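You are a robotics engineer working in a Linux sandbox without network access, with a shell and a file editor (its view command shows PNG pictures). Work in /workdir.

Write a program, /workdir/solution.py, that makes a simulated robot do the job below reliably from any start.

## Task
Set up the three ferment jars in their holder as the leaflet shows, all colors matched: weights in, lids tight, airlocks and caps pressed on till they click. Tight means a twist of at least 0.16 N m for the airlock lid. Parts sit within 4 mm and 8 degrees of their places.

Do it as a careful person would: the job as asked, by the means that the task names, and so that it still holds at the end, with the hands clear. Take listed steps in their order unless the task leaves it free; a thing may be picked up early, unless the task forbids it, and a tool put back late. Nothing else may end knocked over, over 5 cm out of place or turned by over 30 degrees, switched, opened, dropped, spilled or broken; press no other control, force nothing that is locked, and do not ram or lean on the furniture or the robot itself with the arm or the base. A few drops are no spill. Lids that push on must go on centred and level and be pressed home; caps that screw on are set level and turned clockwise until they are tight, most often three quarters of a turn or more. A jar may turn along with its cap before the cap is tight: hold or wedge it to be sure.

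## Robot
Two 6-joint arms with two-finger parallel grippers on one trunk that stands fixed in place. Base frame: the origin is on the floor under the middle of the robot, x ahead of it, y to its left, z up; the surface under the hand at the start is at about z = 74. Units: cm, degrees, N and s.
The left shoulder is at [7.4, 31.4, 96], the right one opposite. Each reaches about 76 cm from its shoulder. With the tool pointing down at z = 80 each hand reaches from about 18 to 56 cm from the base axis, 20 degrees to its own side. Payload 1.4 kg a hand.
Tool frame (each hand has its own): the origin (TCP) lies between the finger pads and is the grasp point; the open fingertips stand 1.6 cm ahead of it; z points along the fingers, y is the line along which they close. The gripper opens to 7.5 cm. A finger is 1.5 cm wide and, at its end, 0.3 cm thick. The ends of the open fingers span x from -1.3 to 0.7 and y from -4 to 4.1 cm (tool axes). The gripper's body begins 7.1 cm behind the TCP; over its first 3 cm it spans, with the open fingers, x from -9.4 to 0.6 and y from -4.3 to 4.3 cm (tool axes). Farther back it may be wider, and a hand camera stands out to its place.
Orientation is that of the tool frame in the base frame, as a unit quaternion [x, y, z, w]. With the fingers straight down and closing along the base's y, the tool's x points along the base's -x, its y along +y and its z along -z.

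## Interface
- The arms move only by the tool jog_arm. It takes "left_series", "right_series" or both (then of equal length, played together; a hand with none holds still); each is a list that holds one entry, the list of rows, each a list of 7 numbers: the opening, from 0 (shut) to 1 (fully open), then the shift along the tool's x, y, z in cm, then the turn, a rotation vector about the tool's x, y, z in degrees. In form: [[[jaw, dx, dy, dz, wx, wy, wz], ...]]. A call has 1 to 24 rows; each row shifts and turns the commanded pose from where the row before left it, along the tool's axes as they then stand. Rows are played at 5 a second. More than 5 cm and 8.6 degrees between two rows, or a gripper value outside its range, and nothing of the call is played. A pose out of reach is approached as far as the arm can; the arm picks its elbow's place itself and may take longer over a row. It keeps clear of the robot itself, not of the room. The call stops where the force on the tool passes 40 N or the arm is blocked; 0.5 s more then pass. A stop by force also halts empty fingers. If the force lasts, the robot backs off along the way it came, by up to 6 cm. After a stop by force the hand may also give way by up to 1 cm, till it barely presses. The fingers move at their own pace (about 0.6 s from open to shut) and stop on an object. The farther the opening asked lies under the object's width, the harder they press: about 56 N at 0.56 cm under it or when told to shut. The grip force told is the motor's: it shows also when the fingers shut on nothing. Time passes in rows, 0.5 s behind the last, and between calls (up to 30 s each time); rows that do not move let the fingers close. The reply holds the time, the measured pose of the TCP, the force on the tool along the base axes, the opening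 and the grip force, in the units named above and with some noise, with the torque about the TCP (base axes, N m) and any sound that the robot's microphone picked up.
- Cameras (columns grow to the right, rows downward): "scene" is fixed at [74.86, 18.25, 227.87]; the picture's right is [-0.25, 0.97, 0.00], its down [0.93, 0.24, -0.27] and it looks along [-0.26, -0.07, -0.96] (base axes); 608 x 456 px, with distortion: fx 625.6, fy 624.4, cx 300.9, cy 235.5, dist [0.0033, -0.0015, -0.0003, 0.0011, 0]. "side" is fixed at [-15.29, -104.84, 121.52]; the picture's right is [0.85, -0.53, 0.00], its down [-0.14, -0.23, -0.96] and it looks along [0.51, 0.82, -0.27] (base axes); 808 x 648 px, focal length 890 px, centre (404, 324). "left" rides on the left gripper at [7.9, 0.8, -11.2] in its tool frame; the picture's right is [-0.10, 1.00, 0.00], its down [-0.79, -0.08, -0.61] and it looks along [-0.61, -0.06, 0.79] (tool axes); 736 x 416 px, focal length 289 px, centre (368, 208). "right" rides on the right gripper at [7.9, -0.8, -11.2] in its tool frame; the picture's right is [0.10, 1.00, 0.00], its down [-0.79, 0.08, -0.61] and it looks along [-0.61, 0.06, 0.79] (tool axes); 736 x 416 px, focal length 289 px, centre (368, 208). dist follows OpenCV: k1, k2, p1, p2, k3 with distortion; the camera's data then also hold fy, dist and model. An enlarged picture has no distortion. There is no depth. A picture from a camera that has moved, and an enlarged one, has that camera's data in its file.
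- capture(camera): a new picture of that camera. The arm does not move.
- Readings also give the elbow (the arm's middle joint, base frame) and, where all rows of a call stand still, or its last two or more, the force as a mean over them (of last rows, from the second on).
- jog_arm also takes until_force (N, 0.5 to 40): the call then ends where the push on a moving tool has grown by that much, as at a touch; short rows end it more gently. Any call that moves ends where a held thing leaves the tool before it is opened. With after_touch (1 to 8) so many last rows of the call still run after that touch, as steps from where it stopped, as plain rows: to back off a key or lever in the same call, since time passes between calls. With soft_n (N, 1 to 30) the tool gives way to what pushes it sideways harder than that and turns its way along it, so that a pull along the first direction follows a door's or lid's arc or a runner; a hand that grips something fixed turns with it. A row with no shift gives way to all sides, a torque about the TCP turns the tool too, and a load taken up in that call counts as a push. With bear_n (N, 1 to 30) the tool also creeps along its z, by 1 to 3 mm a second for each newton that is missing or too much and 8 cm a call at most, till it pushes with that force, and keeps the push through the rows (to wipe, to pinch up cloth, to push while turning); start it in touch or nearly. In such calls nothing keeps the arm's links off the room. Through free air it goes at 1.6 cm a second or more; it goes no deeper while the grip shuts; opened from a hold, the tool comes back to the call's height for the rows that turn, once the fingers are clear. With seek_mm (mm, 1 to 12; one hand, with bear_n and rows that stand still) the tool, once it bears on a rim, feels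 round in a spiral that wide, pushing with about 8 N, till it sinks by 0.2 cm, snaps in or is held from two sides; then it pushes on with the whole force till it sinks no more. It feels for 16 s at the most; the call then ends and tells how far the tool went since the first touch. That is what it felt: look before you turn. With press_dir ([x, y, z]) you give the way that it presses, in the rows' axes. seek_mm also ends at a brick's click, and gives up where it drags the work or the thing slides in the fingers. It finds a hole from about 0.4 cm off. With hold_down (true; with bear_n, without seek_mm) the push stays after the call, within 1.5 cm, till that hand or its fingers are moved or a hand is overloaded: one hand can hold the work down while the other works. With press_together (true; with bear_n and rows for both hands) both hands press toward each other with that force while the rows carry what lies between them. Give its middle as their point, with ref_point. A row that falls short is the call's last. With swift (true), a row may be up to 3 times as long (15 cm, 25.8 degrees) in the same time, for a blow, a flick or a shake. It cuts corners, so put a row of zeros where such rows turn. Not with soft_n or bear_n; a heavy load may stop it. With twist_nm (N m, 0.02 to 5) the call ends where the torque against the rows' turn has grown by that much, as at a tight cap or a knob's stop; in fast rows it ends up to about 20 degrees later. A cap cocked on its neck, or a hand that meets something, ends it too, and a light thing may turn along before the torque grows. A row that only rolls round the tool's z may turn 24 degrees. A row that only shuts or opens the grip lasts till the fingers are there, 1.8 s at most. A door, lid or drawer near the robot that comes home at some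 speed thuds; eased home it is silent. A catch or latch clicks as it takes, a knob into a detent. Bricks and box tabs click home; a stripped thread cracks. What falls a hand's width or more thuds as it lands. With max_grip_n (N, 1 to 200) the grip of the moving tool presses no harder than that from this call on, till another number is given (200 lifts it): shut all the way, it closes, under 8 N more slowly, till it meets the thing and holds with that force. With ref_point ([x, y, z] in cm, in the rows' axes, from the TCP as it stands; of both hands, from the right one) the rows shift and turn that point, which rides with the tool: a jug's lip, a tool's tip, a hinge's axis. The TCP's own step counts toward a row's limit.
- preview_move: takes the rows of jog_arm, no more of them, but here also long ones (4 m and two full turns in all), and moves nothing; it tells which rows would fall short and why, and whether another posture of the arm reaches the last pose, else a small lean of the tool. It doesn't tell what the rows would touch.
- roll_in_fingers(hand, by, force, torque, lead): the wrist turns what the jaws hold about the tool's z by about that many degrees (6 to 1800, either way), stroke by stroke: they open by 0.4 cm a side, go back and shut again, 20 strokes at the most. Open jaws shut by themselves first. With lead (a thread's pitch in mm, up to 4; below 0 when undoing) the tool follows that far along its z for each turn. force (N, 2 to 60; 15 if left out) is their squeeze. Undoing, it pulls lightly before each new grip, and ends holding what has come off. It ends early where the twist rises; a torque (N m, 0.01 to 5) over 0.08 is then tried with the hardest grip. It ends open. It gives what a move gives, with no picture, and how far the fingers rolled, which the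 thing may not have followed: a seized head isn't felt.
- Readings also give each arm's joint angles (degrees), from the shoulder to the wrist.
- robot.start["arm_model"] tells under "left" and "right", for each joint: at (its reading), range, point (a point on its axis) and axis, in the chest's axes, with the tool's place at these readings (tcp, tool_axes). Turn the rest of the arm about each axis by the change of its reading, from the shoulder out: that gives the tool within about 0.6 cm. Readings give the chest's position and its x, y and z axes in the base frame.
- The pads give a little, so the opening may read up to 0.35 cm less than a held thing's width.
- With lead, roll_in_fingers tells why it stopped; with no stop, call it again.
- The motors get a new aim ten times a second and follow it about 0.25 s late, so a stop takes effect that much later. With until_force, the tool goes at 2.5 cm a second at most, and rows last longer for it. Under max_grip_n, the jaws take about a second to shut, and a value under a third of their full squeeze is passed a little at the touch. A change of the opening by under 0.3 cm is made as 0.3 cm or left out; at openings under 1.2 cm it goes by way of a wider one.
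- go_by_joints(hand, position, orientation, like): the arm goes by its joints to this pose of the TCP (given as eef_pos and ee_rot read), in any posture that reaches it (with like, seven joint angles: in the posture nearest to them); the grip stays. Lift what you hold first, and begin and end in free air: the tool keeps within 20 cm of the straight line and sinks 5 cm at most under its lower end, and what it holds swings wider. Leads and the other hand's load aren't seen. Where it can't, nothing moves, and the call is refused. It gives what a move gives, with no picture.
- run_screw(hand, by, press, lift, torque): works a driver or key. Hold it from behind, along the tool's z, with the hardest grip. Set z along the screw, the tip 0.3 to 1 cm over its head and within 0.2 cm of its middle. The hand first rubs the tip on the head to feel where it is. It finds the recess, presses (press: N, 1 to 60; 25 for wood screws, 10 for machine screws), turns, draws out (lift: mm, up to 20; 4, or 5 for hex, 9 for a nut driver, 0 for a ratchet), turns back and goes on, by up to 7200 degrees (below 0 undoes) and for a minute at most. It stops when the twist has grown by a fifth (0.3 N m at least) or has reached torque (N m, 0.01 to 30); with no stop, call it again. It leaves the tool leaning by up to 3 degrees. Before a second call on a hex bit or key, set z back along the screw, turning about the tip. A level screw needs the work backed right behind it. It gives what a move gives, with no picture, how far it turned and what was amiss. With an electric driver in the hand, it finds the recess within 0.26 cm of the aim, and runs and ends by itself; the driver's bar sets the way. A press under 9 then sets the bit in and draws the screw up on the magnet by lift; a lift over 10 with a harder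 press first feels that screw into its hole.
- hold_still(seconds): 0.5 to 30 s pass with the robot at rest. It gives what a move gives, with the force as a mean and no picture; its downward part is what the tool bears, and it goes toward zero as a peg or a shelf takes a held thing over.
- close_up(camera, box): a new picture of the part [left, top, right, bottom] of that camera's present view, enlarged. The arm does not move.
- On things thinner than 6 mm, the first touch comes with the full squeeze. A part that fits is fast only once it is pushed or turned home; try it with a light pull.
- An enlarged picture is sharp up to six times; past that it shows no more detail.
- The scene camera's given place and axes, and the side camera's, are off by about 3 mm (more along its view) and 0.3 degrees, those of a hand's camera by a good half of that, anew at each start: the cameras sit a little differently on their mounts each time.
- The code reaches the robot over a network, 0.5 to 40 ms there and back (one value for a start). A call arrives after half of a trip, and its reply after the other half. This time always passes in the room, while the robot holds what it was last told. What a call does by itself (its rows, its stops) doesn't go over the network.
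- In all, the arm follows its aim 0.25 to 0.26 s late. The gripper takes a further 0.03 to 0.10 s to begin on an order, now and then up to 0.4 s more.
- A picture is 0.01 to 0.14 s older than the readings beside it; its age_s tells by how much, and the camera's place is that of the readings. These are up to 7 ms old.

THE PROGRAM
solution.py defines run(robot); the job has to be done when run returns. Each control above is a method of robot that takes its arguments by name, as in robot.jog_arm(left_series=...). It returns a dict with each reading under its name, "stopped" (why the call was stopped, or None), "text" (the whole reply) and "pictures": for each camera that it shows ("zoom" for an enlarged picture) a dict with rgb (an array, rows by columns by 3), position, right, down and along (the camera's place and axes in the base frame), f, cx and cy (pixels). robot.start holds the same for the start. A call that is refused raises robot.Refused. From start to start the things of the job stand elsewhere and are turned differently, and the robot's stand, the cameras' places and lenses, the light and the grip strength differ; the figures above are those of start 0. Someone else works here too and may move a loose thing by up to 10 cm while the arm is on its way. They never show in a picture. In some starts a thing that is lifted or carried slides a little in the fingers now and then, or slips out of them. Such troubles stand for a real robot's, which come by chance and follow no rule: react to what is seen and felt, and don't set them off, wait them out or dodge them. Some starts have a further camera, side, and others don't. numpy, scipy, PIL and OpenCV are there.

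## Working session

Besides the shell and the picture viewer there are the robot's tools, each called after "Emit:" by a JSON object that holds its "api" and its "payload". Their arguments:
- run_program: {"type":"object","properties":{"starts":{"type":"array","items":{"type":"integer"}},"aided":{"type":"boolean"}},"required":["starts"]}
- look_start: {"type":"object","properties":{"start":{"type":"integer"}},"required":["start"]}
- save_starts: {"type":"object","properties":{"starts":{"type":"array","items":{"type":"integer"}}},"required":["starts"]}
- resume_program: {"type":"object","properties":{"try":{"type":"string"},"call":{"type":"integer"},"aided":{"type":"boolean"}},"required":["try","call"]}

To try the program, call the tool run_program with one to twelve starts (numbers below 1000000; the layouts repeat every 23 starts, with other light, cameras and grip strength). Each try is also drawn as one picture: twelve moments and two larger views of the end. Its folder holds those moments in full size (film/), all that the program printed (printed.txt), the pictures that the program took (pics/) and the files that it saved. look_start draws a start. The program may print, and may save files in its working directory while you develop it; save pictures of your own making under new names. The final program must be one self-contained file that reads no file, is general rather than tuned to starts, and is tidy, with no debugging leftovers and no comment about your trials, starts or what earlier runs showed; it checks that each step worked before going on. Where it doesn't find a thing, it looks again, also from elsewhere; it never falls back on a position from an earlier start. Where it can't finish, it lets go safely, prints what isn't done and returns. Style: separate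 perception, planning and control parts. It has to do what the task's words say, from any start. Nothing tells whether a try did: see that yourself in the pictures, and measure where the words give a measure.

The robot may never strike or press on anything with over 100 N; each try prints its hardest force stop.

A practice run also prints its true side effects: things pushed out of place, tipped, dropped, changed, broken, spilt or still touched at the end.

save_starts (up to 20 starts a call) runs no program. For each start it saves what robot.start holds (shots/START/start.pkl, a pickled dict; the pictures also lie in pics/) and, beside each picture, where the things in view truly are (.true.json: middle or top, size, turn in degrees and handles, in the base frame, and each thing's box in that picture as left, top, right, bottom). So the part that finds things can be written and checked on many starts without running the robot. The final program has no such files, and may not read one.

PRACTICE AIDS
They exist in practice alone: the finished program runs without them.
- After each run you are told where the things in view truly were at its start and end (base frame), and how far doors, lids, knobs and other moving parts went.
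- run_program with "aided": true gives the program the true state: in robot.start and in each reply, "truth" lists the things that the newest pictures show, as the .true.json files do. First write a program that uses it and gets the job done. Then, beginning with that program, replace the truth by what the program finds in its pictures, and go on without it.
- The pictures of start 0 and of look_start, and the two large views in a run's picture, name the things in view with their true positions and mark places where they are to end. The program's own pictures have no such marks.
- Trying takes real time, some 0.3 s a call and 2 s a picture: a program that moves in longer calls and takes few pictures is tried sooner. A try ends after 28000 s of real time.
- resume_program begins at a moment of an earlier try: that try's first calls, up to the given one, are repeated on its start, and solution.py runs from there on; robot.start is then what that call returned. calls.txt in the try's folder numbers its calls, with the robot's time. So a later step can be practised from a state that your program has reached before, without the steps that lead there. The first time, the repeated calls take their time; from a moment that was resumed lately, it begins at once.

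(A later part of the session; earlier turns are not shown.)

```bash
cd /workdir && ./L 027_start170 | grep -B16 -A8 -m1 "PRINT purple airlock" | grep -v follow_boards; echo; ./L 027_start167 | grep -B75 -A12 -m1 "PRINT purple cap" | grep -v "follow_boards\|view_seat"
```

```text
[562 855s] look 206 measure_held airlock x2 score 0.54 len 29 surp 0.1 [-0.01 -0. -0.02] [0.1 0.7 -0.]
[562 855s] line_up est [0.06 -0.01 -0.07] lean 0.3 TRUE [0.1 -0.1 0.18] tilt 1/1
[564 860s] push 13 clicks 0 F [-2.2 1.4 1.3] w 3.02 at [62.37 21.21 91.53]
[565 864s] ODD jog_arm {'heard': 'snap'}
[565 864s] push 19 clicks 1 F [-1.8 1.1 0.6] w 3.02 at [62.44 21.24 91.42]
[569 867s] post_spotter right
[570 867s] look 207 view_seat lid x1 score 0.60 len 8 surp 0.8 [0.1 -0.11 0.02] [0. 0. -0.]
[571 867s] look 208 view_seat lid x1 score 0.59 len 20 surp 0.9 [0.16 0.29 0.01] [-0.1 0.1 0.]
[571 867s] look 209 confirm airlock x2 score 0.42 len 38 surp 0.3 [0. 0.01 -0.19] [-0.3 -0.8 0.]
[571 867s] confirm orange airlock est [0. 0.01 -0.19] lean 0.9 TRUE [0. 0. -0.02] tilt 0/0
[571 867s] CHECKPOINT purple airlock
[571 867s] HOLD purple airlock left h5.6 t-45 at [64.28 -15.67 76.31]
[575 886s] look 210 inspect airlock x1 score 0.70 len 19 surp 0.8 [-0.02 -0.04 -0.04] [-1.2 -3.3 -0.1]
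[582 892s] look 211 inspect airlock x1 score 0.47 len 11 surp 2.5 [-0.26 -0.29 -0.06] [0.5 1.3 -9.]
[586 895s] look 212 inspect airlock x1 score 0.55 len 14 surp 1.4 [0.34 -0.26 -0.05] [0.7 1.1 3.6]
[590 898s] look 213 inspect airlock x1 score 0.65 len 16 surp 4.9 [0.72 -0.43 -0.05] [-1.1 -2.5 2.8]
[591 900s] PRINT purple airlock: the fingers stay 1.1 cm from their place on the purple airlock
[591 900s] HOLD purple airlock right h5.6 t-60 at [64.99 -16.84 76.32]
[597 915s] look 216 inspect airlock x1 score 0.69 len 20 surp 2.9 [0.12 0.29 0.36] [0.6 1.5 0.9]
[602 920s] look 217 inspect airlock x1 score 0.67 len 19 surp 0.1 [0.06 -0.05 -0.06] [-0.3 -0.8 0.2]
[602 920s] centre_fingers purple airlock shift [0.05 -0.06 -0.09] miss [-0.07 0. 0.01] turn 0.5 q [13. 53. 80. 13. 92. 46.]
[603 922s] shut purple airlock w 3.11 grip 33.2 est-true [-0.04 0.12 0.16] tilt 89/91
[605 924s] SETDOWN [35.17 7.03 75.61]

[881 1264s] look 399 measure_held cap x2 score 0.43 len 13 surp 2.0 [-0.14 0.15 0.07] [-1. 1.9 -0.1]
[881 1264s] line_up est [0.12 0.02 0.76] lean 2.5 TRUE [0.1 -0.1 0.62] tilt 2/2
[888 1270s] look 402 measure_held cap x2 score 0.45 len 14 surp 2.1 [0.1 -0.1 -0.07] [0.4 -1.2 -0.]
[888 1270s] line_up est [0.29 -0.24 1.05] lean 1.3 TRUE [0.3 -0.3 0.92] tilt 3/0
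[895 1275s] look 405 measure_held cap x2 score 0.51 len 17 surp 0.3 [0.03 -0.04 -0.] [0.3 -0.7 0.]
[895 1275s] line_up est [-0.02 0.02 1.03] lean 1.0 TRUE [0. 0. 0.82] tilt 2/0
[902 1281s] lower h=0.69 lateral [0.32 -0.17] F [0.3 0. 4.1]
[904 1281s] look 408 measure_held cap x2 score 0.43 len 14 surp 0.9 [-0.17 0.03 0.04] [-0.5 1.4 -0.]
[904 1281s] line_up est [0.06 -0.09 0.77] lean 1.4 TRUE [0.1 0. 0.62] tilt 2/1
[911 1286s] look 411 measure_held cap x2 score 0.47 len 14 surp 1.2 [0.12 -0.03 -0.04] [0.3 -0.5 0.]
[911 1286s] line_up est [0.5 -0.04 1.1] lean 0.8 TRUE [0.6 -0.1 0.92] tilt 3/0
[920 1293s] look 414 measure_held cap x2 score 0.46 len 18 surp 0.0 [0. -0.01 0.] [-0.1 -0.3 0.]
[920 1293s] line_up est [0.26 0.02 1.23] lean 1.2 TRUE [0.3 0. 1.02] tilt 2/0
[927 1298s] look 417 measure_held cap x2 score 0.44 len 14 surp 0.1 [0.02 0. -0.] [0.2 0.3 0.]
[927 1298s] line_up est [0.3 -0.12 1.06] lean 0.6 TRUE [0.3 -0.1 0.92] tilt 2/0
[934 1305s] lower h=0.80 lateral [0.41 -0.22] F [-1.9 0.6 2.6]
[936 1305s] look 420 measure_held cap x2 score 0.45 len 12 surp 1.0 [0.19 -0.08 0.02] [0.9 1.6 -0.]
[936 1305s] line_up est [0.89 -0.27 0.97] lean 0.2 TRUE [0.7 -0.1 0.82] tilt 3/0
[944 1311s] look 423 measure_held cap x2 score 0.49 len 17 surp 4.3 [-0.1 0.22 -0.04] [-0.1 -1.5 -0.]
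[944 1311s] line_up est [-0.23 0.31 1.06] lean 1.8 TRUE [-0.3 0.1 0.92] tilt 3/0
[949 1315s] look 426 measure_held cap x2 score 0.46 len 17 surp 0.0 [0. 0.03 0.] [0.1 0. -0.]
[949 1315s] line_up est [-0.11 -0.04 1.18] lean 0.3 TRUE [-0.2 -0.2 1.02] tilt 1/0
[956 1321s] lower h=0.73 lateral [0.39 -0.15] F [-1.2 1.2 3.1]
[958 1321s] look 429 measure_held cap x2 score 0.49 len 13 surp 0.3 [-0.07 0.06 0.02] [-0.3 0.6 -0.]
[958 1321s] line_up est [0.15 -0.04 0.81] lean 1.4 TRUE [0.1 -0.3 0.62] tilt 3/1
[963 1325s] look 432 measure_held cap x2 score 0.48 len 17 surp 0.6 [0.09 -0.01 -0.02] [0.2 -0.4 -0.]
[963 1325s] line_up est [0.16 0.05 1.16] lean 0.3 TRUE [0.1 -0.2 1.02] tilt 2/0
[970 1330s] look 435 measure_held cap x2 score 0.53 len 17 surp 0.2 [0.05 0.03 -0.01] [0.3 -0.4 -0.]
[970 1330s] line_up est [0.04 0.25 1.11] lean 0.8 TRUE [0. 0. 1.02] tilt 2/0
[976 1334s] look 438 measure_held cap x2 score 0.48 len 15 surp 0.7 [0.01 0.11 -0.] [-0.3 0.1 -0.]
[976 1334s] line_up est [0.09 0.3 1.03] lean 0.3 TRUE [-0.1 -0.1 0.92] tilt 1/0
[983 1341s] lower h=0.63 lateral [0.4 -0.14] F [-0.9 1.5 3.2]
[985 1341s] look 441 measure_held cap x2 score 0.49 len 12 surp 0.3 [-0.11 0.02 0.02] [0.1 0.8 0.]
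[985 1341s] line_up est [0.19 0.17 0.68] lean 1.1 TRUE [0.1 -0.1 0.62] tilt 3/1
[991 1345s] look 444 measure_held cap x2 score 0.50 len 16 surp 1.3 [0.13 -0.02 -0.03] [0.3 -0.8 -0.]
[991 1345s] line_up est [0.24 -0.31 1.09] lean 0.6 TRUE [0.1 -0.7 0.92] tilt 2/0
[1001 1353s] look 447 measure_held cap x2 score 0.53 len 17 surp 0.3 [-0.03 -0.07 0.] [-0.1 0. 0.]
[1001 1353s] line_up est [-0.03 -0.18 1.08] lean 1.2 TRUE [-0.1 -0.5 0.92] tilt 2/0
[1008 1360s] lower h=0.79 lateral [0.39 -0.21] F [-2.5 1.7 2.9]
[1010 1360s] look 450 measure_held cap x2 score 0.51 len 13 surp 0.4 [-0.1 0.07 0.03] [0. 1.1 -0.]
[1010 1360s] line_up est [0.31 -0.26 0.91] lean 1.5 TRUE [0.2 -0.6 0.82] tilt 3/1
[1010 1360s] PRINT purple cap: the purple cap does not go in
[1011 1362s] SETDOWN [39.1 20.14 74.63]
[1015 1373s] look 452 measure_held cap x1 score 0.77 len 11 surp 5.5 [-0.31 -0.21 -0.09] [-0.9 -1.2 -0.2]
[1017 1376s] lower h=-0.45 lateral [-0.18 -0.06] F [-1. -0.3 3.4]
[1021 1380s] look 453 inspect cap x1 score 0.75 len 14 surp 7.8 [0.14 -0.25 -0.29] [-9.7 -1.3 0.]
[1021 1380s] HOLD purple cap left h1.0 t35 at [39.08 19.71 73.91]
[1024 1382s] look 455 inspect cap x1 score 0.78 len 15 surp 0.3 [0.02 -0.16 -0.08] [-0.7 -0.2 0.]
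[1027 1385s] look 456 inspect cap x1 score 0.83 len 14 surp 0.0 [-0.07 0.01 -0.01] [0. 0.1 -0.]
[1027 1385s] centre_fingers purple cap shift [-0.07 0.01 -0.01] miss [0.12 -0.03 -0.03] turn 0.1 q [9. 32. 121. 21. 58. -83.]
[1028 1387s] shut purple cap w 3.82 grip 31.3 est-true [0.33 -0.45 -0.22] tilt 0/0
```

```bash
cd /workdir && wc -l src/*.py && cat src/f_plan.py
```

```text
   106 src/a_head.py
   308 src/b_shapes.py
   205 src/c_vision.py
   232 src/d_detect.py
   561 src/e_model.py
   203 src/f_plan.py
   314 src/f_tasks.py
   225 src/g_control.py
   389 src/h_skills.py
   124 src/i_job.py
  2667 total


# ======================================================================================
# Planning: kinematics, clearance and routes
# ======================================================================================

class Chain:
    """The kinematics of one arm as its readings have it. Joint angles may come in batches."""

    USEFUL = ([-180, -180, 22, -180, 25, -180], [180, 180, 165, 180, 155, 180])     # keeps clear of singular postures

    def __init__(self, model, chest):
        real = [i for i, (low, high) in enumerate(model['range']) if high > low]
        self.real = real
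        self.low, self.high = np.radians(np.clip(np.array(model['range'])[real].T, *self.USEFUL))
        self.points = np.array(model['point'])[real] + chest
        self.axes = unit(np.array(model['axis'])[real])
        u, _, vt = np.linalg.svd(np.array(model['tool_axes']).T)
        self.tool = pose(np.array(model['tcp']) + chest, u @ vt)
        self.tool, self.points, axes = self.frames(-np.radians(model['at'])[real])
        self.axes, self.tool[:3, :3] = np.round(axes), np.round(self.tool[:3, :3])
        self.wrist = np.array([self.points[5, 0], self.points[0, 1], self.points[5, 2]])
        self.points[4:] = self.wrist

    def frames(self, q):
        """The tool's pose, and a point and the axis of each joint."""
        q = np.asarray(q, float)
        T = np.broadcast_to(np.eye(4), q.shape[:-1] + (4, 4))
        points, axes = [], []
        for i, (point, axis) in enumerate(zip(self.points, self.axes)):
            points.append(T[..., :3, :3] @ point + T[..., :3, 3])
            axes.append(T[..., :3, :3] @ axis)
            K, angle = np.cross(np.eye(3), axis), q[..., i, None, None]
            turn = np.zeros_like(T) + np.eye(4)
            turn[..., :3, :3] += np.sin(angle) * K + (1 - np.cos(angle)) * K @ K
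            turn[..., :3, 3] = point - turn[..., :3, :3] @ point
            T = T @ turn
        return T @ self.tool, np.stack(points, -2), np.stack(axes, -2)

    def forward(self, q):
        return self.frames(q)[0]

    def outline(self, q):
        """Some points on the hand, and some along each link from the base on."""
        T, joints, _ = self.frames(q)
        links = np.linspace(joints[..., :4, :], joints[..., 1:5, :], 6, axis=-2)
        hand = HAND_POINTS.sparse @ np.swapaxes(T[..., :3, :3], -1, -2) + T[..., None, :3, 3]
        return hand, links.reshape(*joints.shape[:-2], -1, 3)

    def jacobian(self, q, point=None):
        T, points, axes = self.frames(q)
        return np.c_[np.cross(axes, (T[:3, 3] if point is None else point) - points), axes].T

    def inverse(self, T):
        """The joint angles with the elbow up; not-a-number where the arm is too short."""
        base, shoulder, elbow, forearm = self.points[:4]
        wrist = T[..., :3, :3] @ apply(inv(self.tool), self.wrist) + T[..., :3, 3] - base
        bearing = np.arctan2(wrist[..., 1], wrist[..., 0])
        z = T[..., :3, 2]
        ahead = z[..., 0] * np.cos(bearing) + z[..., 1] * np.sin(bearing)
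        aside = z[..., 1] * np.cos(bearing) - z[..., 0] * np.sin(bearing)
        pitch = np.arctan2(ahead, z[..., 2]) % (2 * np.pi)

        def flat(v):
            return v[2] + 1j * v[0]

        goal = (wrist[..., 2] + 1j * np.hypot(wrist[..., 0], wrist[..., 1]) - flat(shoulder - base)
                - flat(self.wrist - forearm) * np.exp(1j * pitch))
        upper, lower = flat(elbow - shoulder), flat(forearm - elbow)
        cosine = (np.abs(goal) ** 2 - abs(upper) ** 2 - abs(lower) ** 2) / (2 * abs(upper * lower))
        with np.errstate(invalid='ignore'):
            bend = np.arccos(cosine) - np.angle(lower / upper)
            lean = np.angle(goal / (upper + lower * np.exp(1j * bend)))
        q = np.stack([bearing * self.axes[0, 2], lean, bend, pitch - lean - bend,
                      np.arccos(np.clip(aside * self.tool[1, 2], -1, 1)), 0 * bearing], -1)
        rest = np.swapaxes(self.forward(q)[..., :3, :3], -1, -2) @ T[..., :3, :3]
        q[..., 5] = np.arctan2(rest[..., 1, 0], rest[..., 0, 0]) * (self.axes[5] @ self.tool[:3, 2])
        return q

    def strain(self, q):
        """How awkward a posture is: 0 at ease, growing near the joints' ends and the arm's full stretch."""
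        room = np.minimum(q - self.low, self.high - q) / DEG
        comfort = np.array([20, 20, 45, 12, 35, 25])
        with np.errstate(invalid='ignore'):
            cost = (np.maximum(0, 1 - room / comfort) ** 2 * [1, 1, 3, 1, 1, 1]).sum(-1)
            return np.where((room > 1.5).all(-1), cost, np.inf)


def hand_rotation(yaw, tilt, lean=0.0):
    """Fingers down with the camera behind them; tilt swings them ahead, lean to their left (radians)."""
    return rot(UP * yaw) @ rot((lean, 0, 0)) @ rot((0, -tilt, 0)) @ np.diag([-1.0, 1, -1])


class HandPoints:
    """Points all over the hand in its tool frame, to measure its clearance."""

    def __init__(self):
        hulls = gripper_shape(0).hulls
        finger = np.vstack([surface_points(hulls[2], 0.7), hulls[2].points, surface_points(hulls[3], 1.5)])
        self.fingers = np.vstack([finger, finger * (1, -1, 1)])
        self.sides = np.repeat([[0, 0.5, 0], [0, -0.5, 0]], len(finger), axis=0)
        camera = Convex(box((6.7, -2.1, -13.2), (9.7, 2.1, -10.2)))
        stick = Convex(box((-1.5, -1.2, -12.2), (6.7, 1.2, -11.2)))
        wrist = box((-7.5, -3, -27), (-1.5, 3, -23.5))
        self.body = np.vstack([surface_points(hulls[4], 2.0), surface_points(hulls[5], 3.0),
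                               surface_points(camera, 1.3), surface_points(stick, 2.0), wrist])
        wide = self.at(7.5)
        self.sparse = wide[np.unique(np.round(wide / 4) @ (1, 1e3, 1e6), return_index=True)[1]]

    def fingers_at(self, width):
        return self.fingers + self.sides * width

    def at(self, width):
        return np.vstack([self.fingers_at(width), self.body])


HAND_POINTS = HandPoints()
PLATFORM = Shape()      # what the arms stand on, with the room that the robot keeps round it
PLATFORM.solid(box((-15, -49, 60), (19.3, 49, 92.8)))


def room_to_robot(arm, q, other):
    """For each posture, the room to the other arm and to its own upper arm, beyond what the robot insists on."""
    def gap(a, b):
        return np.linalg.norm(a[..., :, None, :] - b[..., None, :, :], axis=-1).min((-1, -2))

    (hand, links), (other_hand, other_links) = arm.chain.outline(q), other.chain.outline(other.q)
    return np.min([gap(hand, other_hand) - 6.5, gap(hand, other_links) - 8, gap(links, other_hand) - 8,
                   gap(links, other_links) - 10, gap(hand, links[..., :12, :]) - 8.5], axis=0)


def clearance(poses, points, things, table=True):
    """For each pose, the least distance (up to 2) from the points, carried at that pose, to the things."""
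    world = poses[:, :3, :3] @ points.T + poses[:, :3, 3:]
    low, high = world.min(2), world.max(2)
    least = np.minimum(2.0, low[:, 2] - TABLE if table else np.full(len(poses), 2.0))
    for shape, T in [(PLATFORM, np.eye(4))] + [(thing.shape, thing.T) for thing in things]:
        corners = apply(T, shape.corners)
        first, last = corners.min(0) - 2, corners.max(0) + 2
        near = np.flatnonzero(((low < last) & (high > first)).all(1))
        if len(near):
            rows, columns = np.nonzero(((world[near] > first[:, None]) & (world[near] < last[:, None])).all(1))
            local = apply(inv(T), world[near[rows], :, columns])
            np.minimum.at(least, near[rows], np.min([hull.distance(local) for hull in shape.hulls], axis=0))
    return least


def straight(A, B, step=1.0, turn=5 * DEG):
    """Poses from A (left out) to B along a straight line."""
    d = difference(B, A)
    count = int(max(np.linalg.norm(d[:3]) / step, np.linalg.norm(d[3:]) / turn) - 1e-6) + 1
    return np.array([stepped(A, d * k / count) for k in range(1, count + 1)])


def within_reach(arm, poses):
    """Joint angles for these poses; those out of reach are drawn in, or tilted where the wrist's range ends."""
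    poses = poses.copy()
    for _ in range(60):
        joints = arm.joints_for(poses)
        short = ~(joints[:, 2] > arm.chain.low[2])
        if not short.any():
            break
        poses[short, :3, 3] -= 0.7 * unit((poses[short, :3, 3] - arm.chain.points[0]) * (1, 1, 0))
    return np.clip(joints, arm.chain.low + 1.5 * DEG, arm.chain.high - 1.5 * DEG)


def plan_route(arm, other, goal, points, things):
    """Joint angles that lead up, across and down to the goal: as low, and as little drawn in, as is clear."""
    start, end = arm.T, arm.joints_for(goal)
    if not np.isfinite(arm.chain.strain(end)):
        return None
    count = int(max(np.abs(end - arm.q).max() / (5 * DEG), np.linalg.norm(goal[:3, 3] - start[:3, 3]) / 1.5)) + 2
    across = arm.pose_at(np.linspace(arm.q, end, count))

    def room(joints):
        return np.minimum(clearance(arm.pose_at(joints), points, [*things, other]), room_to_robot(arm, joints, other) + 1.6)

    allowed = room(np.array([arm.q, end]))
    best = (-np.inf, None)
    heights = np.r_[0, np.arange(min(start[2, 3], goal[2, 3]) + 1.5, 108, 1.5)]
    radial = (across[:, :3, 3] - arm.chain.points[0]) * (1, 1, 0)
    for reach, height in [(99, height) for height in heights] + list(itertools.product((34, 28, 23, 19), heights[::2])):
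        raised = moved(across, np.maximum(0, height - across[:, 2:3, 3]) * UP)
        drawn = moved(raised, np.minimum(0, reach - np.linalg.norm(radial, axis=1))[:, None] * unit(radial))
        joints = within_reach(arm, np.concatenate([straight(start, raised[0], 1.5), straight(raised[0], drawn[0], 1.5), drawn[1:],
                                                   straight(drawn[-1], raised[-1], 1.5), straight(raised[-1], goal, 1.5)]))
        away = np.linalg.norm(arm.pose_at(joints)[:, None, :3, 3] - [start[:3, 3], goal[:3, 3]], axis=2)
        needed = np.minimum(1.6, (allowed - 0.25 + 0.15 * np.maximum(away - 4, 0)).min(1))
        spare = (room(joints) - needed).min()
        best = max(best, (spare, joints), key=first)
        if spare >= 0:
            break
    return best[1] if best[0] > -0.8 else None


PARKING = (48, 27, 99, 0)


def polar_pose(arm, outward, reach, height, tilt):
    """A hand pose by its bearing from the shoulder (degrees towards the arm's own side), reach, height and tilt."""
    shoulder = arm.chain.points[0] * (1, 1, 0)
    bearing = np.sign(shoulder[1]) * outward * DEG
    return pose(shoulder + reach * level(bearing) + height * UP, hand_rotation(bearing, tilt * DEG))
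```

```bash
cd /workdir && cat src/f_tasks.py
```

```text
# ======================================================================================
# Planning: which hand takes a part, how, and whether it sets it down on the way
# ======================================================================================

PINCH = np.array([0.1, 0.0, 1.0])       # the point between the pads that comes onto a part's axis
REGRASP_COST = 1.5


def way_out(poses):
    """The direction in which the hand leaves a grasp: up, and back along its fingers."""
    y, z = poses[..., :3, 1], poses[..., :3, 2]
    return unit(UP - y * y[..., 2:] - z)


def standoff(arm, T):
    """The pose from which the hand looks at what it grasps at T: as far back as it gets with ease."""
    backs = np.array([4.5, 3.5, 2.5, 1.5, 0.8])
    poses = np.array([shifted(T, back * way_out(T)) for back in backs])
    return poses[np.argmin(arm.strain(poses) - backs)]


def spins(kind):
    """The turns about its axis that leave a part as it was."""
    return np.array([pose(rotation=rot(UP * a * DEG)) for a in range(0, 360, 90 if kind == 'jar' else 10)])


class Grip:
    """One way to hold a part: offsets are the hand's poses in the part's frame, all round its axis."""

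    def __init__(self, kind, height, width, tilt, turn=0, cost=0.0, final=True, deeper=0.0):
        R = hand_rotation(turn * DEG, tilt * DEG)
        self.offsets = spins(kind) @ pose(height * UP - R @ (PINCH - deeper * UP), R)
        self.height, self.width, self.tilt, self.final = height, width, tilt, final
        self.cost = cost + 0.4 * (min(abs(tilt - 10), 70) / 45) ** 2


GRIPS = {
    'jar': [Grip('jar', 9.8, 5.15, tilt, turn) for tilt in range(0, 50, 7) for turn in range(0, 90, 15)],
    'weight': [Grip('weight', 2.45, 1.3, tilt) for tilt in range(0, 56, 5)],
    'lid': [Grip('lid', 1.05, 5.76, tilt) for tilt in range(0, 56, 5)],
    'cap': [Grip('cap', 1.0, 3.9, tilt) for tilt in range(0, 61, 5)],
    'airlock': [Grip('airlock', height, width, tilt, 0, cost, height > 2)
                for height, width, cost in ((5.6, 3.2, 0), (4.4, 3.2, 0.1), (3.1, 3.2, 0.3), (0.6, 1.0, 0.8))
                for tilt in np.r_[0:82:7.5, 90:150:15, -135:-44:15]],
}
TURNING_GRIPS = [Grip('lid', 0.85, 5.76, tilt, deeper=0.3) for tilt in range(0, 66, 5)]
WAISTS = {'jar': ((5.2, 5.8), (7.2, 5.8)), 'weight': ((0.6, 4.2),), 'lid': ((0.8, 5.76),), 'cap': ((0.55, 3.9),)}


def untried(part, grips):
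    return [grip for grip in grips if grip not in part.tried] or grips


def reach_cost(arm, poses, rise):
    """How awkward it is for the arm to be at each pose and to rise from there."""
    cost = np.full(len(poses), np.inf)
    hanging = poses[:, 2, 2] < -0.1
    cost[hanging] = np.maximum(arm.strain(poses[hanging]), arm.strain(moved(poses[hanging], rise * UP)))
    return cost


def room_at(poses, opening, things):
    """The hand's clearance on its way into each pose. Its fingers may come nearer to what bears the part."""
    way = np.concatenate([moved(poses, back * way_out(poses)) for back in (0, 1.5, 4)])
    bearing = [thing for thing in things if thing.kind in BOARD_SIZES
               or np.linalg.norm(thing.T[:2, 3] - apply(poses[0], PINCH)[:2]) < 1]
    room = [clearance(way, HAND_POINTS.fingers_at(opening), bearing) + 0.5, clearance(way, HAND_POINTS.body, bearing) - 0.6,
            clearance(way, HAND_POINTS.at(opening), [thing for thing in things if thing not in bearing], False)]
    return np.reshape(room, (9, -1)).min(0)


def best_pose(arm, poses, opening, things, rise):
    """The cost of the easiest of these hand poses, and that pose."""
    cost = reach_cost(arm, poses, rise)
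    order = np.argsort(cost)[:(cost < 5).sum()]
    best = (np.inf, None)
    for some in np.split(order, [3, 9]):
        if len(some) and cost[some[0]] < best[0] - 0.05:
            room = room_at(poses[some], opening, things)
            total = cost[some] + np.where(room > -0.4, 3 * np.maximum(0, 0.8 - room) ** 2, np.inf)
            best = min(best, (total.min(), poses[some[total.argmin()]]), key=first)
    return best


def best_grasp(arm, grip, T, things):
    return best_pose(arm, T @ grip.offsets, grip.width + 1.2, things, 2.5)


def best_release(arm, kind, offsets, width, seat, things):
    """The same for letting go at a seat, with the height from which a weight drops the last bit."""
    best = (np.inf, None, 0)
    for drop in (0.1, 0.45, 0.8, 1.2) if kind == 'weight' else (0,):
        if drop < best[0]:
            cost, T = best_pose(arm, shifted(seat, drop * UP) @ offsets, width + 0.8, things, SPECS[kind].travel + 1.5 - drop)
            best = min(best, (cost + drop, T, drop), key=first)
    return best


def widest_opening(T, width, things):
    openings = np.minimum(width + np.array([2.4, 2.0, 1.6, 1.2, 0.9]), 7.45)
    return max(openings, key=lambda opening: min(room_at(T[None], opening, things)[0], (opening - width) / 2))


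class Costs:
    """What each arm and grip costs with a part at T: bounds from reach alone, the rest only when asked for."""

    def __init__(self, arms, grips, T, exact):
        poses = T @ np.concatenate([grip.offsets for grip in grips])
        self.bounds = {(arm, grip): grip.cost / 2 + cost.min() for arm in arms
                       for grip, cost in zip(grips, np.split(reach_cost(arm, poses, 2.5), len(grips)))}
        self.of = functools.cache(lambda key: key[1].cost / 2 + exact(*key))


def cheapest(keys, count, *costs):
    """The keys with the lowest sum of these costs, each with that sum."""
    found = []
    for bound, key in sorted(((sum(c.bounds.get(key, np.inf) for c in costs), key) for key in keys), key=first):
        if bound >= (found[-1][0] - 0.05 if len(found) == count else np.inf):
            break
        found = sorted(found + [(sum(c.of(key) for c in costs), key)], key=first)[:count]
    return [(cost, key) for cost, key in found if np.isfinite(cost)]


def free_places(things):
    """Places on the bare table where a part may lie between two grasps, each with the cost of its being crowded."""
    grid = table_grid((24, -35), (49, 50), TABLE, 5.0).reshape(-1, 3)
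    ring = np.vstack([outline(0.3, radius, count=16) for radius in (1, 3.2, 5.5)])
    room = clearance(np.array([pose(place) for place in grid]), ring, things, False)
    return grid[room > 0.5], 0.2 * (2 - room[room > 0.5])


def free_spots(part, things):
    """The poses in which a part may lie at those places, with the same costs."""
    places, crowding = free_places(things)
    ways = rests(part.kind, SPECS[part.kind].tilts[0], 30)
    return np.array([shifted(T, place) for place in places for T in ways]), np.repeat(crowding, len(ways))


class Move(NamedTuple):
    """An arm takes a part with a grip, to its seat or else to a spot on the table."""
    cost: float
    arm: object = None
    grip: Grip = None
    spot: np.ndarray = None


def leg_costs(arms, costs, spots):
    """The likeliest arms and grips for one leg, and what each costs when that leg ends at each spot."""
    keys, totals = [], [np.full(len(spots), np.inf)]
    for arm, steep in itertools.product(arms, range(-1, 2)):
        own = [key for key in costs.bounds if key[0] is arm and np.clip(key[1].tilt // 60, -1, 1) == steep]
        for cost, (arm, grip) in cheapest(own, 3, costs):
            poses = spots[:, None] @ grip.offsets
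            room = (poses[:12, :, 2, :3] @ HAND_POINTS.at(grip.width + 1.2).T).min(-1) + poses[:12, :, 2, 3] - TABLE
            room = np.resize(room, poses.shape[:2])
            there = np.where(room > 0.1, 3 * np.maximum(0, 0.3 - room) ** 2, np.inf)
            there[room > 0.1] += reach_cost(arm, poses[room > 0.1], 0)
            keys.append((arm, grip))
            totals.insert(-1, cost + grip.cost / 2 + there.min(1))
    return keys, np.array(totals)


def plan_move(arms, part, seat, things, rough=False):
    """The next move for a part: straight to its seat, or by way of the table for a better grasp."""
    grips = untried(part, GRIPS[part.kind])
    picks = Costs(arms, grips, part.T, lambda arm, grip: best_grasp(arm, grip, part.T, things)[0])
    places = Costs(arms, [grip for grip in grips if grip.final], seat,
                   lambda arm, grip: best_release(arm, part.kind, grip.offsets, grip.width, seat, things)[0])
    best = min([Move(cost, *key) for cost, key in cheapest(picks.bounds, 1, picks, places)], default=Move(np.inf))
    if best.cost < REGRASP_COST:
        return best
    detour = REGRASP_COST + sum(min(cheapest(c.bounds, 1, c), default=[np.inf])[0] for c in (picks, places))
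    if rough or best.cost <= detour:
        return best._replace(cost=min(best.cost, detour))
    spots, crowding = free_spots(part, things)
    extra = REGRASP_COST + crowding + 0.01 * np.linalg.norm(spots[:, :2, 3] - (part.T[:2, 3] + seat[:2, 3]) / 2, axis=1)
    (takers, there), (bringers, onward) = leg_costs(arms, picks, spots), leg_costs(arms, places, spots)
    totals = there.min(0) + onward.min(0) + extra
    for i in np.argsort(totals)[:60]:
        if totals[i] >= best.cost - 0.05:
            break
        legs = (takers[there[:, i].argmin()], bringers[onward[:, i].argmin()])
        cost = picks.of(legs[0]) + places.of(legs[1]) + extra[i]
        cost += sum(grip.cost / 2 + best_grasp(arm, grip, spots[i], things)[0] for arm, grip in legs)
        best = min(best, Move(cost, *legs[0], spots[i]), key=first)
    return best


def plan_next(arms, world, parts):
    """Of these parts, the one to fit next: that which the others would hinder the most if they went first."""
    def urgency(part):
        now = plan_move(arms, part, world.seat(part), world.known([part]), True).cost
        others = [Thing(other.kind, T=world.seat(other)) for other in parts if other is not part]
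        later = plan_move(arms, part, world.seat(part), world.known(parts) + others, True).cost
        distance = min(np.linalg.norm((world.seat(part)[:3, 3] - arm.chain.points[0])[:2]) for arm in arms)
        return min(later, 20) - min(now, 25) + 0.02 * distance

    return parts[0] if len(parts) == 1 else max(parts, key=urgency)


def releases(kind, local, width):
    """The hand's poses over the origin for letting go of a part that it holds that way, tilted by more and more.

    Each comes with a cost: for how far from the usual the part will come to lie, and for how far it falls.
    """
    spec, shape, swings = SPECS[kind], SHAPES[kind], np.arange(-36, 80, 2)
    hands = np.array([pose(rotation=hand_rotation(0, swing * DEG)) for swing in swings])
    parts = hands @ local
    lowest = np.minimum((parts[:, 2, :3] @ shape.extent.T).min(1) + parts[:, 2, 3],
                        (hands[:, 2, :3] @ HAND_POINTS.at(width + 1.2).T).min(1) - 0.7)
    costs = (swings / 65) ** 4
    for i, (T, tilt) in enumerate(zip(parts, tilt_of(parts))):
        usual, *others = spec.tilts
        end = usual if abs(tilt - usual) <= spec.tipping else min([other for other in others if other > tilt - 3] or others[-1:])
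        fall = apply(T, shape.middle)[2] - lowest[i] - apply(rests(kind, end, 360)[0], shape.middle)[2]
        costs[i] += abs(end - usual) / 25 + abs(tilt - end) / 60 + abs(tilt - usual) / 100 + max(fall, 0) * (0.4 + spec.weight)
    return moved(hands, -lowest[:, None] * UP), costs


@functools.cache
def righting_grips(kind):
    """Grips from all sides on an overturned part, each costed by the best way to let go of it again."""
    grips = [Grip(kind, *waist, tilt, final=False) for waist in WAISTS[kind] for tilt in np.arange(-180, 180, 7.5)]
    for grip in grips:
        grip.cost = 2 * releases(kind, inv(grip.offsets[0]), grip.width)[1].min()
    return grips


def plan_righting(arms, part, things):
    """The move that lets an overturned part be put down as near to upright as one grasp can."""
    picks = Costs(arms, untried(part, righting_grips(part.kind)), part.T, lambda arm, grip: best_grasp(arm, grip, part.T, things)[0])
    return min([Move(cost, *key) for cost, key in cheapest(picks.bounds, 1, picks)], default=Move(np.inf))


def plan_set_down(arm, things):
    """The pose in which the arm best leaves what it holds on the table, handy for the next grasp; or None."""
    part = arm.held
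    hands, costs = releases(part.kind, part.local, arm.grip.width)
    places, crowding = free_places(things)
    outward = (places - arm.chain.points[0]) * (1, 1, 0)
    handy = crowding + 0.02 * np.linalg.norm(places - part.T[:3, 3], axis=1) + ((np.linalg.norm(outward, axis=1) - 33) / 15) ** 2
    poses, totals = [], []
    for i, yaw in itertools.product(np.argsort(costs)[:16], range(0, 360, 30)):
        poses.append(moved(np.tile(turned(hands[i], UP * yaw * DEG, np.zeros(3)), (len(places), 1, 1)), places))
        axis = (poses[-1][0] @ part.local)[:3, 2]
        totals.append(costs[i] + handy + 0.5 * (unit(outward) @ axis) ** 2 + reach_cost(arm, poses[-1], 2.5))
    poses, totals = np.concatenate(poses), np.concatenate(totals)
    for i in np.argsort(totals)[:min(80, np.isfinite(totals).sum())]:
        if room_at(poses[i:i + 1], arm.grip.width + 1.2, things)[0] > 0.6:
            return poses[i] @ part.local
    return None


class Hold(NamedTuple):
    """An arm takes hold of a seated part with its hand at T, and can turn it by arc from there."""
    cost: float
    arm: object = None
    grip: Grip = None
    T: np.ndarray = None
    arc: float = 0.0


def plan_press(arms, part, things):
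    """The hold from which a seated part can be pressed the hardest."""
    holds = [Hold(np.inf)]
    for arm, grip in itertools.product(arms, untried(part, GRIPS[part.kind])):
        cost, T = best_grasp(arm, grip, part.T, things) if grip.final else (np.inf, None)
        if np.isfinite(cost):
            holds.append(Hold(cost + grip.cost + 200 / min(arm.hardest_push(T), 45), arm, grip, T))
    return min(holds, key=first)


def plan_turn(arms, lid, things):
    """The hold from which a seated lid can be turned the farthest with ease, up to half a turn."""
    holds, points = [Hold(np.inf)], HAND_POINTS.at(7.3)
    for arm, grip in itertools.product(arms, untried(lid, TURNING_GRIPS)):
        poses = (lid.T @ grip.offsets)[::-1]
        q = arm.joints_for(poses)
        strain = np.maximum(arm.chain.strain(q), arm.strain(moved(poses, 1.5 * UP)))
        free = strain < 2.0
        if free.any():
            free[free] = clearance(poses[free], points, things) > 0.15
        onward = free & np.roll(free, -1) & (np.abs(np.roll(q, -1, axis=0) - q).max(1) < 0.6)
        for start in np.flatnonzero(onward):
            for steps in range(1, np.argmin(np.r_[np.roll(onward, -start)[:18], False]) + 1):
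                cost = 30 / steps + strain[start] + np.roll(strain, -start)[:steps + 1].max() / 2 + grip.cost
                holds.append(Hold(cost, arm, grip, poses[start], steps * 10 * DEG))
    return min(holds, key=first)


def plan_lookouts(spotter, arm, points, things, eye, elevations):
    """Poses from which a free hand sees these points past the other arm, and from another side than eye; the best first."""
    target = points.mean(0)
    own = unit(eye - target)
    poses, costs = [], []
    for azimuth, elevation, distance, slant in itertools.product(range(0, 360, 12), elevations, (27, 32, 39, 47), (12, 30, 48)):
        ray = np.cos(elevation * DEG) * level(azimuth * DEG) + np.sin(elevation * DEG) * UP
        R = hand_rotation((azimuth + 180) * DEG, (90 - elevation - slant) * DEG)
        poses.append(pose(target + distance * ray - R @ spotter.mount[:3, 3], R))
        costs.append(3 * (ray @ own) ** 2 + 0.03 * distance + 0.015 * elevation)
    costs = np.array(costs) + spotter.strain(np.array(poses))
    blockers, best = [(thing.shape, thing.T) for thing in [*things, arm]], []
    for i in np.argsort(costs):
        if costs[i] >= min(best[-1][0] if len(best) == 4 else 5, 5):
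            break
        T = poses[i]
        apart = room_to_robot(spotter, spotter.joints_for(T), arm)
        if apart > 0.5 and clearance(T[None], HAND_POINTS.at(spotter.OPEN), things)[0] >= 1.6:
            view = View(spotter.lens, T @ spotter.mount, blockers + [(gripper_shape(spotter.OPEN), T)])
            hidden = 1 - view.shows(points, 10, 0.4).mean()
            best = sorted(best + [(costs[i] + 4 * hidden + 0.1 * max(0, 5 - apart), T)], key=first)[:4]
    return [T for _, T in best]
```

```bash
cd /workdir && cat src/g_control.py
```

```text
# ======================================================================================
# Control: one arm, with soft joints that stick
# ======================================================================================

class Trouble(Exception):
    """A step did not go as meant."""


class Stopped(Trouble):
    """The robot cut a move short."""


class NoRoute(Trouble):
    """Something is in an arm's way."""


class BadHold(Trouble):
    """A part has to be put down and taken anew."""


class Arm:
    """Drives an arm through the angles that its joints aim at, and tells where its hand truly is."""

    STIFFNESS = np.array([7500, 7000, 7000, 1300, 1300, 1300.0])        # N cm per radian
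    FRICTION = np.radians([0.32, 0.62, 0.22, 0.38, 0.42, 0.33])         # how far a joint trails its aim
    SCATTER = np.radians([0.09, 0.12, 0.1, 0.13, 0.13, 0.13])           # how well it makes a small step
    PLAY = np.radians([0.14, 0, 0, 0, 0, 0])                            # how far it may be from its motor's angle
    OPEN = 7.5

    def __init__(self, robot, name, calibration):
        self.robot, self.name, self.errors = robot, name, calibration.errors[name]
        self.chain = Chain(robot.start['arm_model'][name], np.array(robot.start['chest position']))
        self.clicks = 0
        self.q = np.radians(robot.start[f'{name}_joint angles'])[self.chain.real]
        self.read(robot.start)
        self.aim = self.motors
        self.lead = np.array([-self.FRICTION, self.FRICTION])
        self.opening = self.width
        self.load = 0.0
        self.held, self.grip = None, None
        self.lens = robot.start['pictures'][name]
        self.mount = inv(self.chain.forward(self.motors)) @ View(self.lens).camera

    def read(self, reply):
        def get(key):
            return np.array(reply[f'{self.name}_{key}'], float)

        self.motors = np.radians(get('joint angles'))[self.chain.real]
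        self.locate(pose(get('eef_pos'), Rotation.from_quat(get('ee_rot')).as_matrix()))
        self.width = float(get('width'))
        self.force = get('mean force' if f'{self.name}_mean force' in reply else 'ft_force')
        self.torque = get('ft_torque')
        self.clicks += any(sound in str(reply.get('heard')) for sound in ('snap', 'click'))
        self.reply = reply

    def locate(self, reading):
        """Refines the motors' angles by a reading of the tool's pose. The joints follow where their play ends."""
        weight = 1 / np.r_[[0.012] * 3, [0.05 * DEG] * 3]
        J = self.chain.jacobian(self.motors) * weight[:, None]
        gap = difference(reading, self.chain.forward(self.motors)) * weight
        self.motors = self.motors + np.linalg.solve(J.T @ J + np.eye(6) / (0.04 * DEG) ** 2, J.T @ gap)
        self.q = np.clip(self.q, self.motors - self.PLAY, self.motors + self.PLAY)

    # ---- where the hand truly is

    def _corrections(self):
        e = self.errors
        return shifted(turned(np.eye(4), e[9:12], self.chain.points[0]), e[6:9]), pose(e[12:15], rot(e[15:]))

    def pose_at(self, q):
        base, tool = self._corrections()
        return base @ self.chain.forward(q + self.errors[:6]) @ tool

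    def joints_for(self, T):
        base, tool = self._corrections()
        return self.chain.inverse(inv(base) @ T @ inv(tool)) - self.errors[:6]

    @property
    def T(self):
        return self.pose_at(self.q)

    def sensitivity(self, q):
        """How the hand's true pose changes with each of the arm's errors."""
        T = self.pose_at(q)
        return np.c_[self.chain.jacobian(q), transport(T[:3, 3] - self.chain.points[0]),
                     np.kron(np.eye(2), T[:3, :3])]

    @property
    def shape(self):
        return gripper_shape(round(self.width, 1))

    def holds(self):
        return self.width > self.grip.width - 0.7

    def strain(self, T):
        return self.chain.strain(self.joints_for(T))

    def hardest_push(self, T):
        """How hard the hand at T can push down before it lags its aim so far that it counts as blocked."""
        q = self.joints_for(T)
        return 21 / np.linalg.norm(self.chain.jacobian(q)[:3] @ self.give(UP, q=q))

    # ---- motion

    def give(self, force, point=None, torque=(0, 0, 0), q=None):
        """How far the joints must aim beyond their angles for the hand to exert this force and torque."""
        J = self.chain.jacobian(self.q if q is None else q, point)
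        return J.T @ np.r_[force, np.multiply(torque, 100)] / self.STIFFNESS

    def rows_between(self, start, end):
        """The fewest rows that take the aim evenly from start to end."""
        for count in itertools.count(1):
            poses = self.chain.forward(np.linspace(start, end, count + 1))
            steps = np.linalg.inv(poses[:-1]) @ poses[1:]
            rows = np.c_[steps[:, :3, 3], Rotation.from_matrix(steps[:, :3, :3]).as_rotvec() / DEG]
            if (np.linalg.norm(rows.reshape(-1, 2, 3), axis=2) < (4.6, 8.2)).all():
                return np.c_[np.full(count, np.clip(self.opening / self.OPEN, 0, 1)), rows].tolist()

    def play(self, aims, **options):
        """Sends these aims, one row each, and more where they lie far apart."""
        rows = [row for start, end in itertools.pairwise([self.aim, *aims]) for row in self.rows_between(start, end)]
        self.aim = np.array(aims[-1])
        for at in range(0, len(rows), 24):
            self.read(self.robot.jog_arm(**{f'{self.name}_series': [rows[at:at + 24]]}, **options))
            if self.reply['stopped']:
                self.aim, self.load = self.motors, 0.0
                raise Stopped(self.reply['stopped'])

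    def follow(self, path, load=None, free=True, **options):
        """Takes the joints through these angles, each led by as much as friction and load hold it back.

        load is the weight that the hand is to bear by the end; below zero, it presses down.
        """
        if not np.isfinite(path).all():
            raise Trouble(f'the {self.name} arm cannot reach there')
        loads = np.linspace(self.load, self.load if load is None else load, len(path) + 1)[1:]
        aims, before, sense = [], self.q, np.zeros(6, int)
        lead = self.aim - self.q - self.give(UP * self.load)
        lead = np.clip(lead, *self.lead)
        for q, self.load in zip(path, loads):
            moves = np.abs(q - before) > 0.04 * DEG
            sense = np.where(moves, np.sign(q - before), sense).astype(int)
            lead = np.where(moves, self.lead[(sense > 0).astype(int), range(6)], lead)
            before = np.where(moves, q, before)
            aims.append(q + lead + self.give(UP * self.load, q=q))
        self.play(aims, **options)
        if free and np.abs(path[-1] - self.q).max() > 6 * DEG:
            self.play([self.q])
            self.aim, self.load = self.motors, 0.0
            raise Stopped(f'the {self.name} arm was held up')
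        if free:
            miss = np.clip(path[-1] - self.q, -self.FRICTION, self.FRICTION) * (sense != 0)
            self.lead += np.where([sense < 0, sense > 0], 0.6, 0.15) * miss
            middle = self.lead.mean(0)
            half = np.clip(self.lead[1] - middle, 0.6 * self.FRICTION, 1.7 * self.FRICTION)
            self.lead = np.array([middle - half, middle + half])

    def travel(self, path):
        """Follows a long path of joint angles at an even pace, with a gentle start and end."""
        path, step = np.vstack([self.q, path]), 2.6 if self.held else 3.5
        poses = self.chain.forward(path)
        steps = np.array([difference(b, a) for a, b in zip(poses, poses[1:])])
        length = np.maximum(np.linalg.norm(steps[:, :3], axis=1) / step, np.linalg.norm(steps[:, 3:], axis=1) / (7 * DEG))
        along = np.r_[0, np.cumsum(length + 1e-6)]
        pace = np.r_[0.4, 0.8, np.ones(max(0, int(along[-1] - 1.3))), 0.7, 0.3]
        at = np.cumsum(pace) / pace.sum() * along[-1]
        self.follow(np.array([np.interp(at, along, joint) for joint in path.T]).T)

    def line(self, goal, step=1.2, **options):
        """Moves the hand straight to a pose."""
        self.follow(self.joints_for(straight(self.T, goal, step, 6 * DEG)), **options)

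    def settle(self, goal, point=None, across=0.05, height=0.2, turn=0.7, tries=6):
        """Nudges the fewest joints till a point that rides with the hand is within these bounds of its goal."""
        local = np.zeros(3) if point is None else apply(inv(self.T), point)
        weight = 1 / np.r_[across, across, height, [turn * DEG] * 3]
        for _ in range(tries):
            T = self.T
            gap = np.r_[apply(goal, local) - apply(T, local), difference(goal, T)[3:]] * weight
            if np.abs(gap).max() < 1:
                return True
            J = self.chain.jacobian(self.q, apply(T, local)) * weight[:, None]
            options = []
            for used in map(np.array, itertools.product((0, 1), repeat=6)):
                A = J * used
                step = np.linalg.solve(A.T @ A + np.eye(6) / (3 * DEG) ** 2, A.T @ gap)
                cost = ((gap - A @ step) ** 2).sum() + 0.5 * ((A * self.SCATTER) ** 2).sum()
                options.append((cost if used.any() else np.inf, step))
            self.follow([self.q + min(options, key=lambda option: option[0])[1]])
        return False

    def descend(self, goal, point):
        """Sinks to a pose in small steps, and keeps a point that rides with the hand right over its place there."""
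        local = apply(inv(self.T), point)
        target = apply(goal, local)
        sense = np.sign(self.aim[0] - self.q[0] - self.lead[:, 0].mean())
        for _ in range(int((point[2] - target[2]) / 0.3) + 3):
            point = apply(self.T, local)
            if point[2] < target[2] + 0.12:
                break
            J = self.chain.jacobian(self.q, point)
            outward = np.cross(J[3:, 1], UP)
            swing, ahead, rise = np.linalg.solve(np.column_stack([J[:3, 0], outward, UP]), target - point)
            step = np.linalg.solve(J, np.r_[0.7 * ahead * outward + max(-0.3, rise - 0.05) * UP, 0, 0, 0])
            if np.linalg.norm(swing * J[:3, 0]) > 0.04:
                step[0] = 0.9 * swing + 0.7 * (np.sign(swing) - sense) * self.FRICTION[0]
                sense = np.sign(swing)
            self.play([self.aim + step])

    def bear(self, load, rows=2):
        """Stays in place and bears this weight; below zero, it presses down."""
        self.follow([self.q] * rows, load, False)

    def push(self, force):
        """Pushes straight down with this force for a moment, and eases off again."""
        self.load = -2.0
        loads = np.r_[-force * np.array([0.25, 0.5, 0.7, 0.85, 1, 1, 1, 1, 0.8, 0.6, 0.4, 0.2]), self.load]
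        self.play([self.q + self.give(load * UP) for load in loads])

    def set_opening(self, opening, force=None):
        """Moves the fingers while the arm stands still."""
        self.opening = opening
        self.play([self.aim] * 2, **({} if force is None else {'max_grip_n': force}))
```

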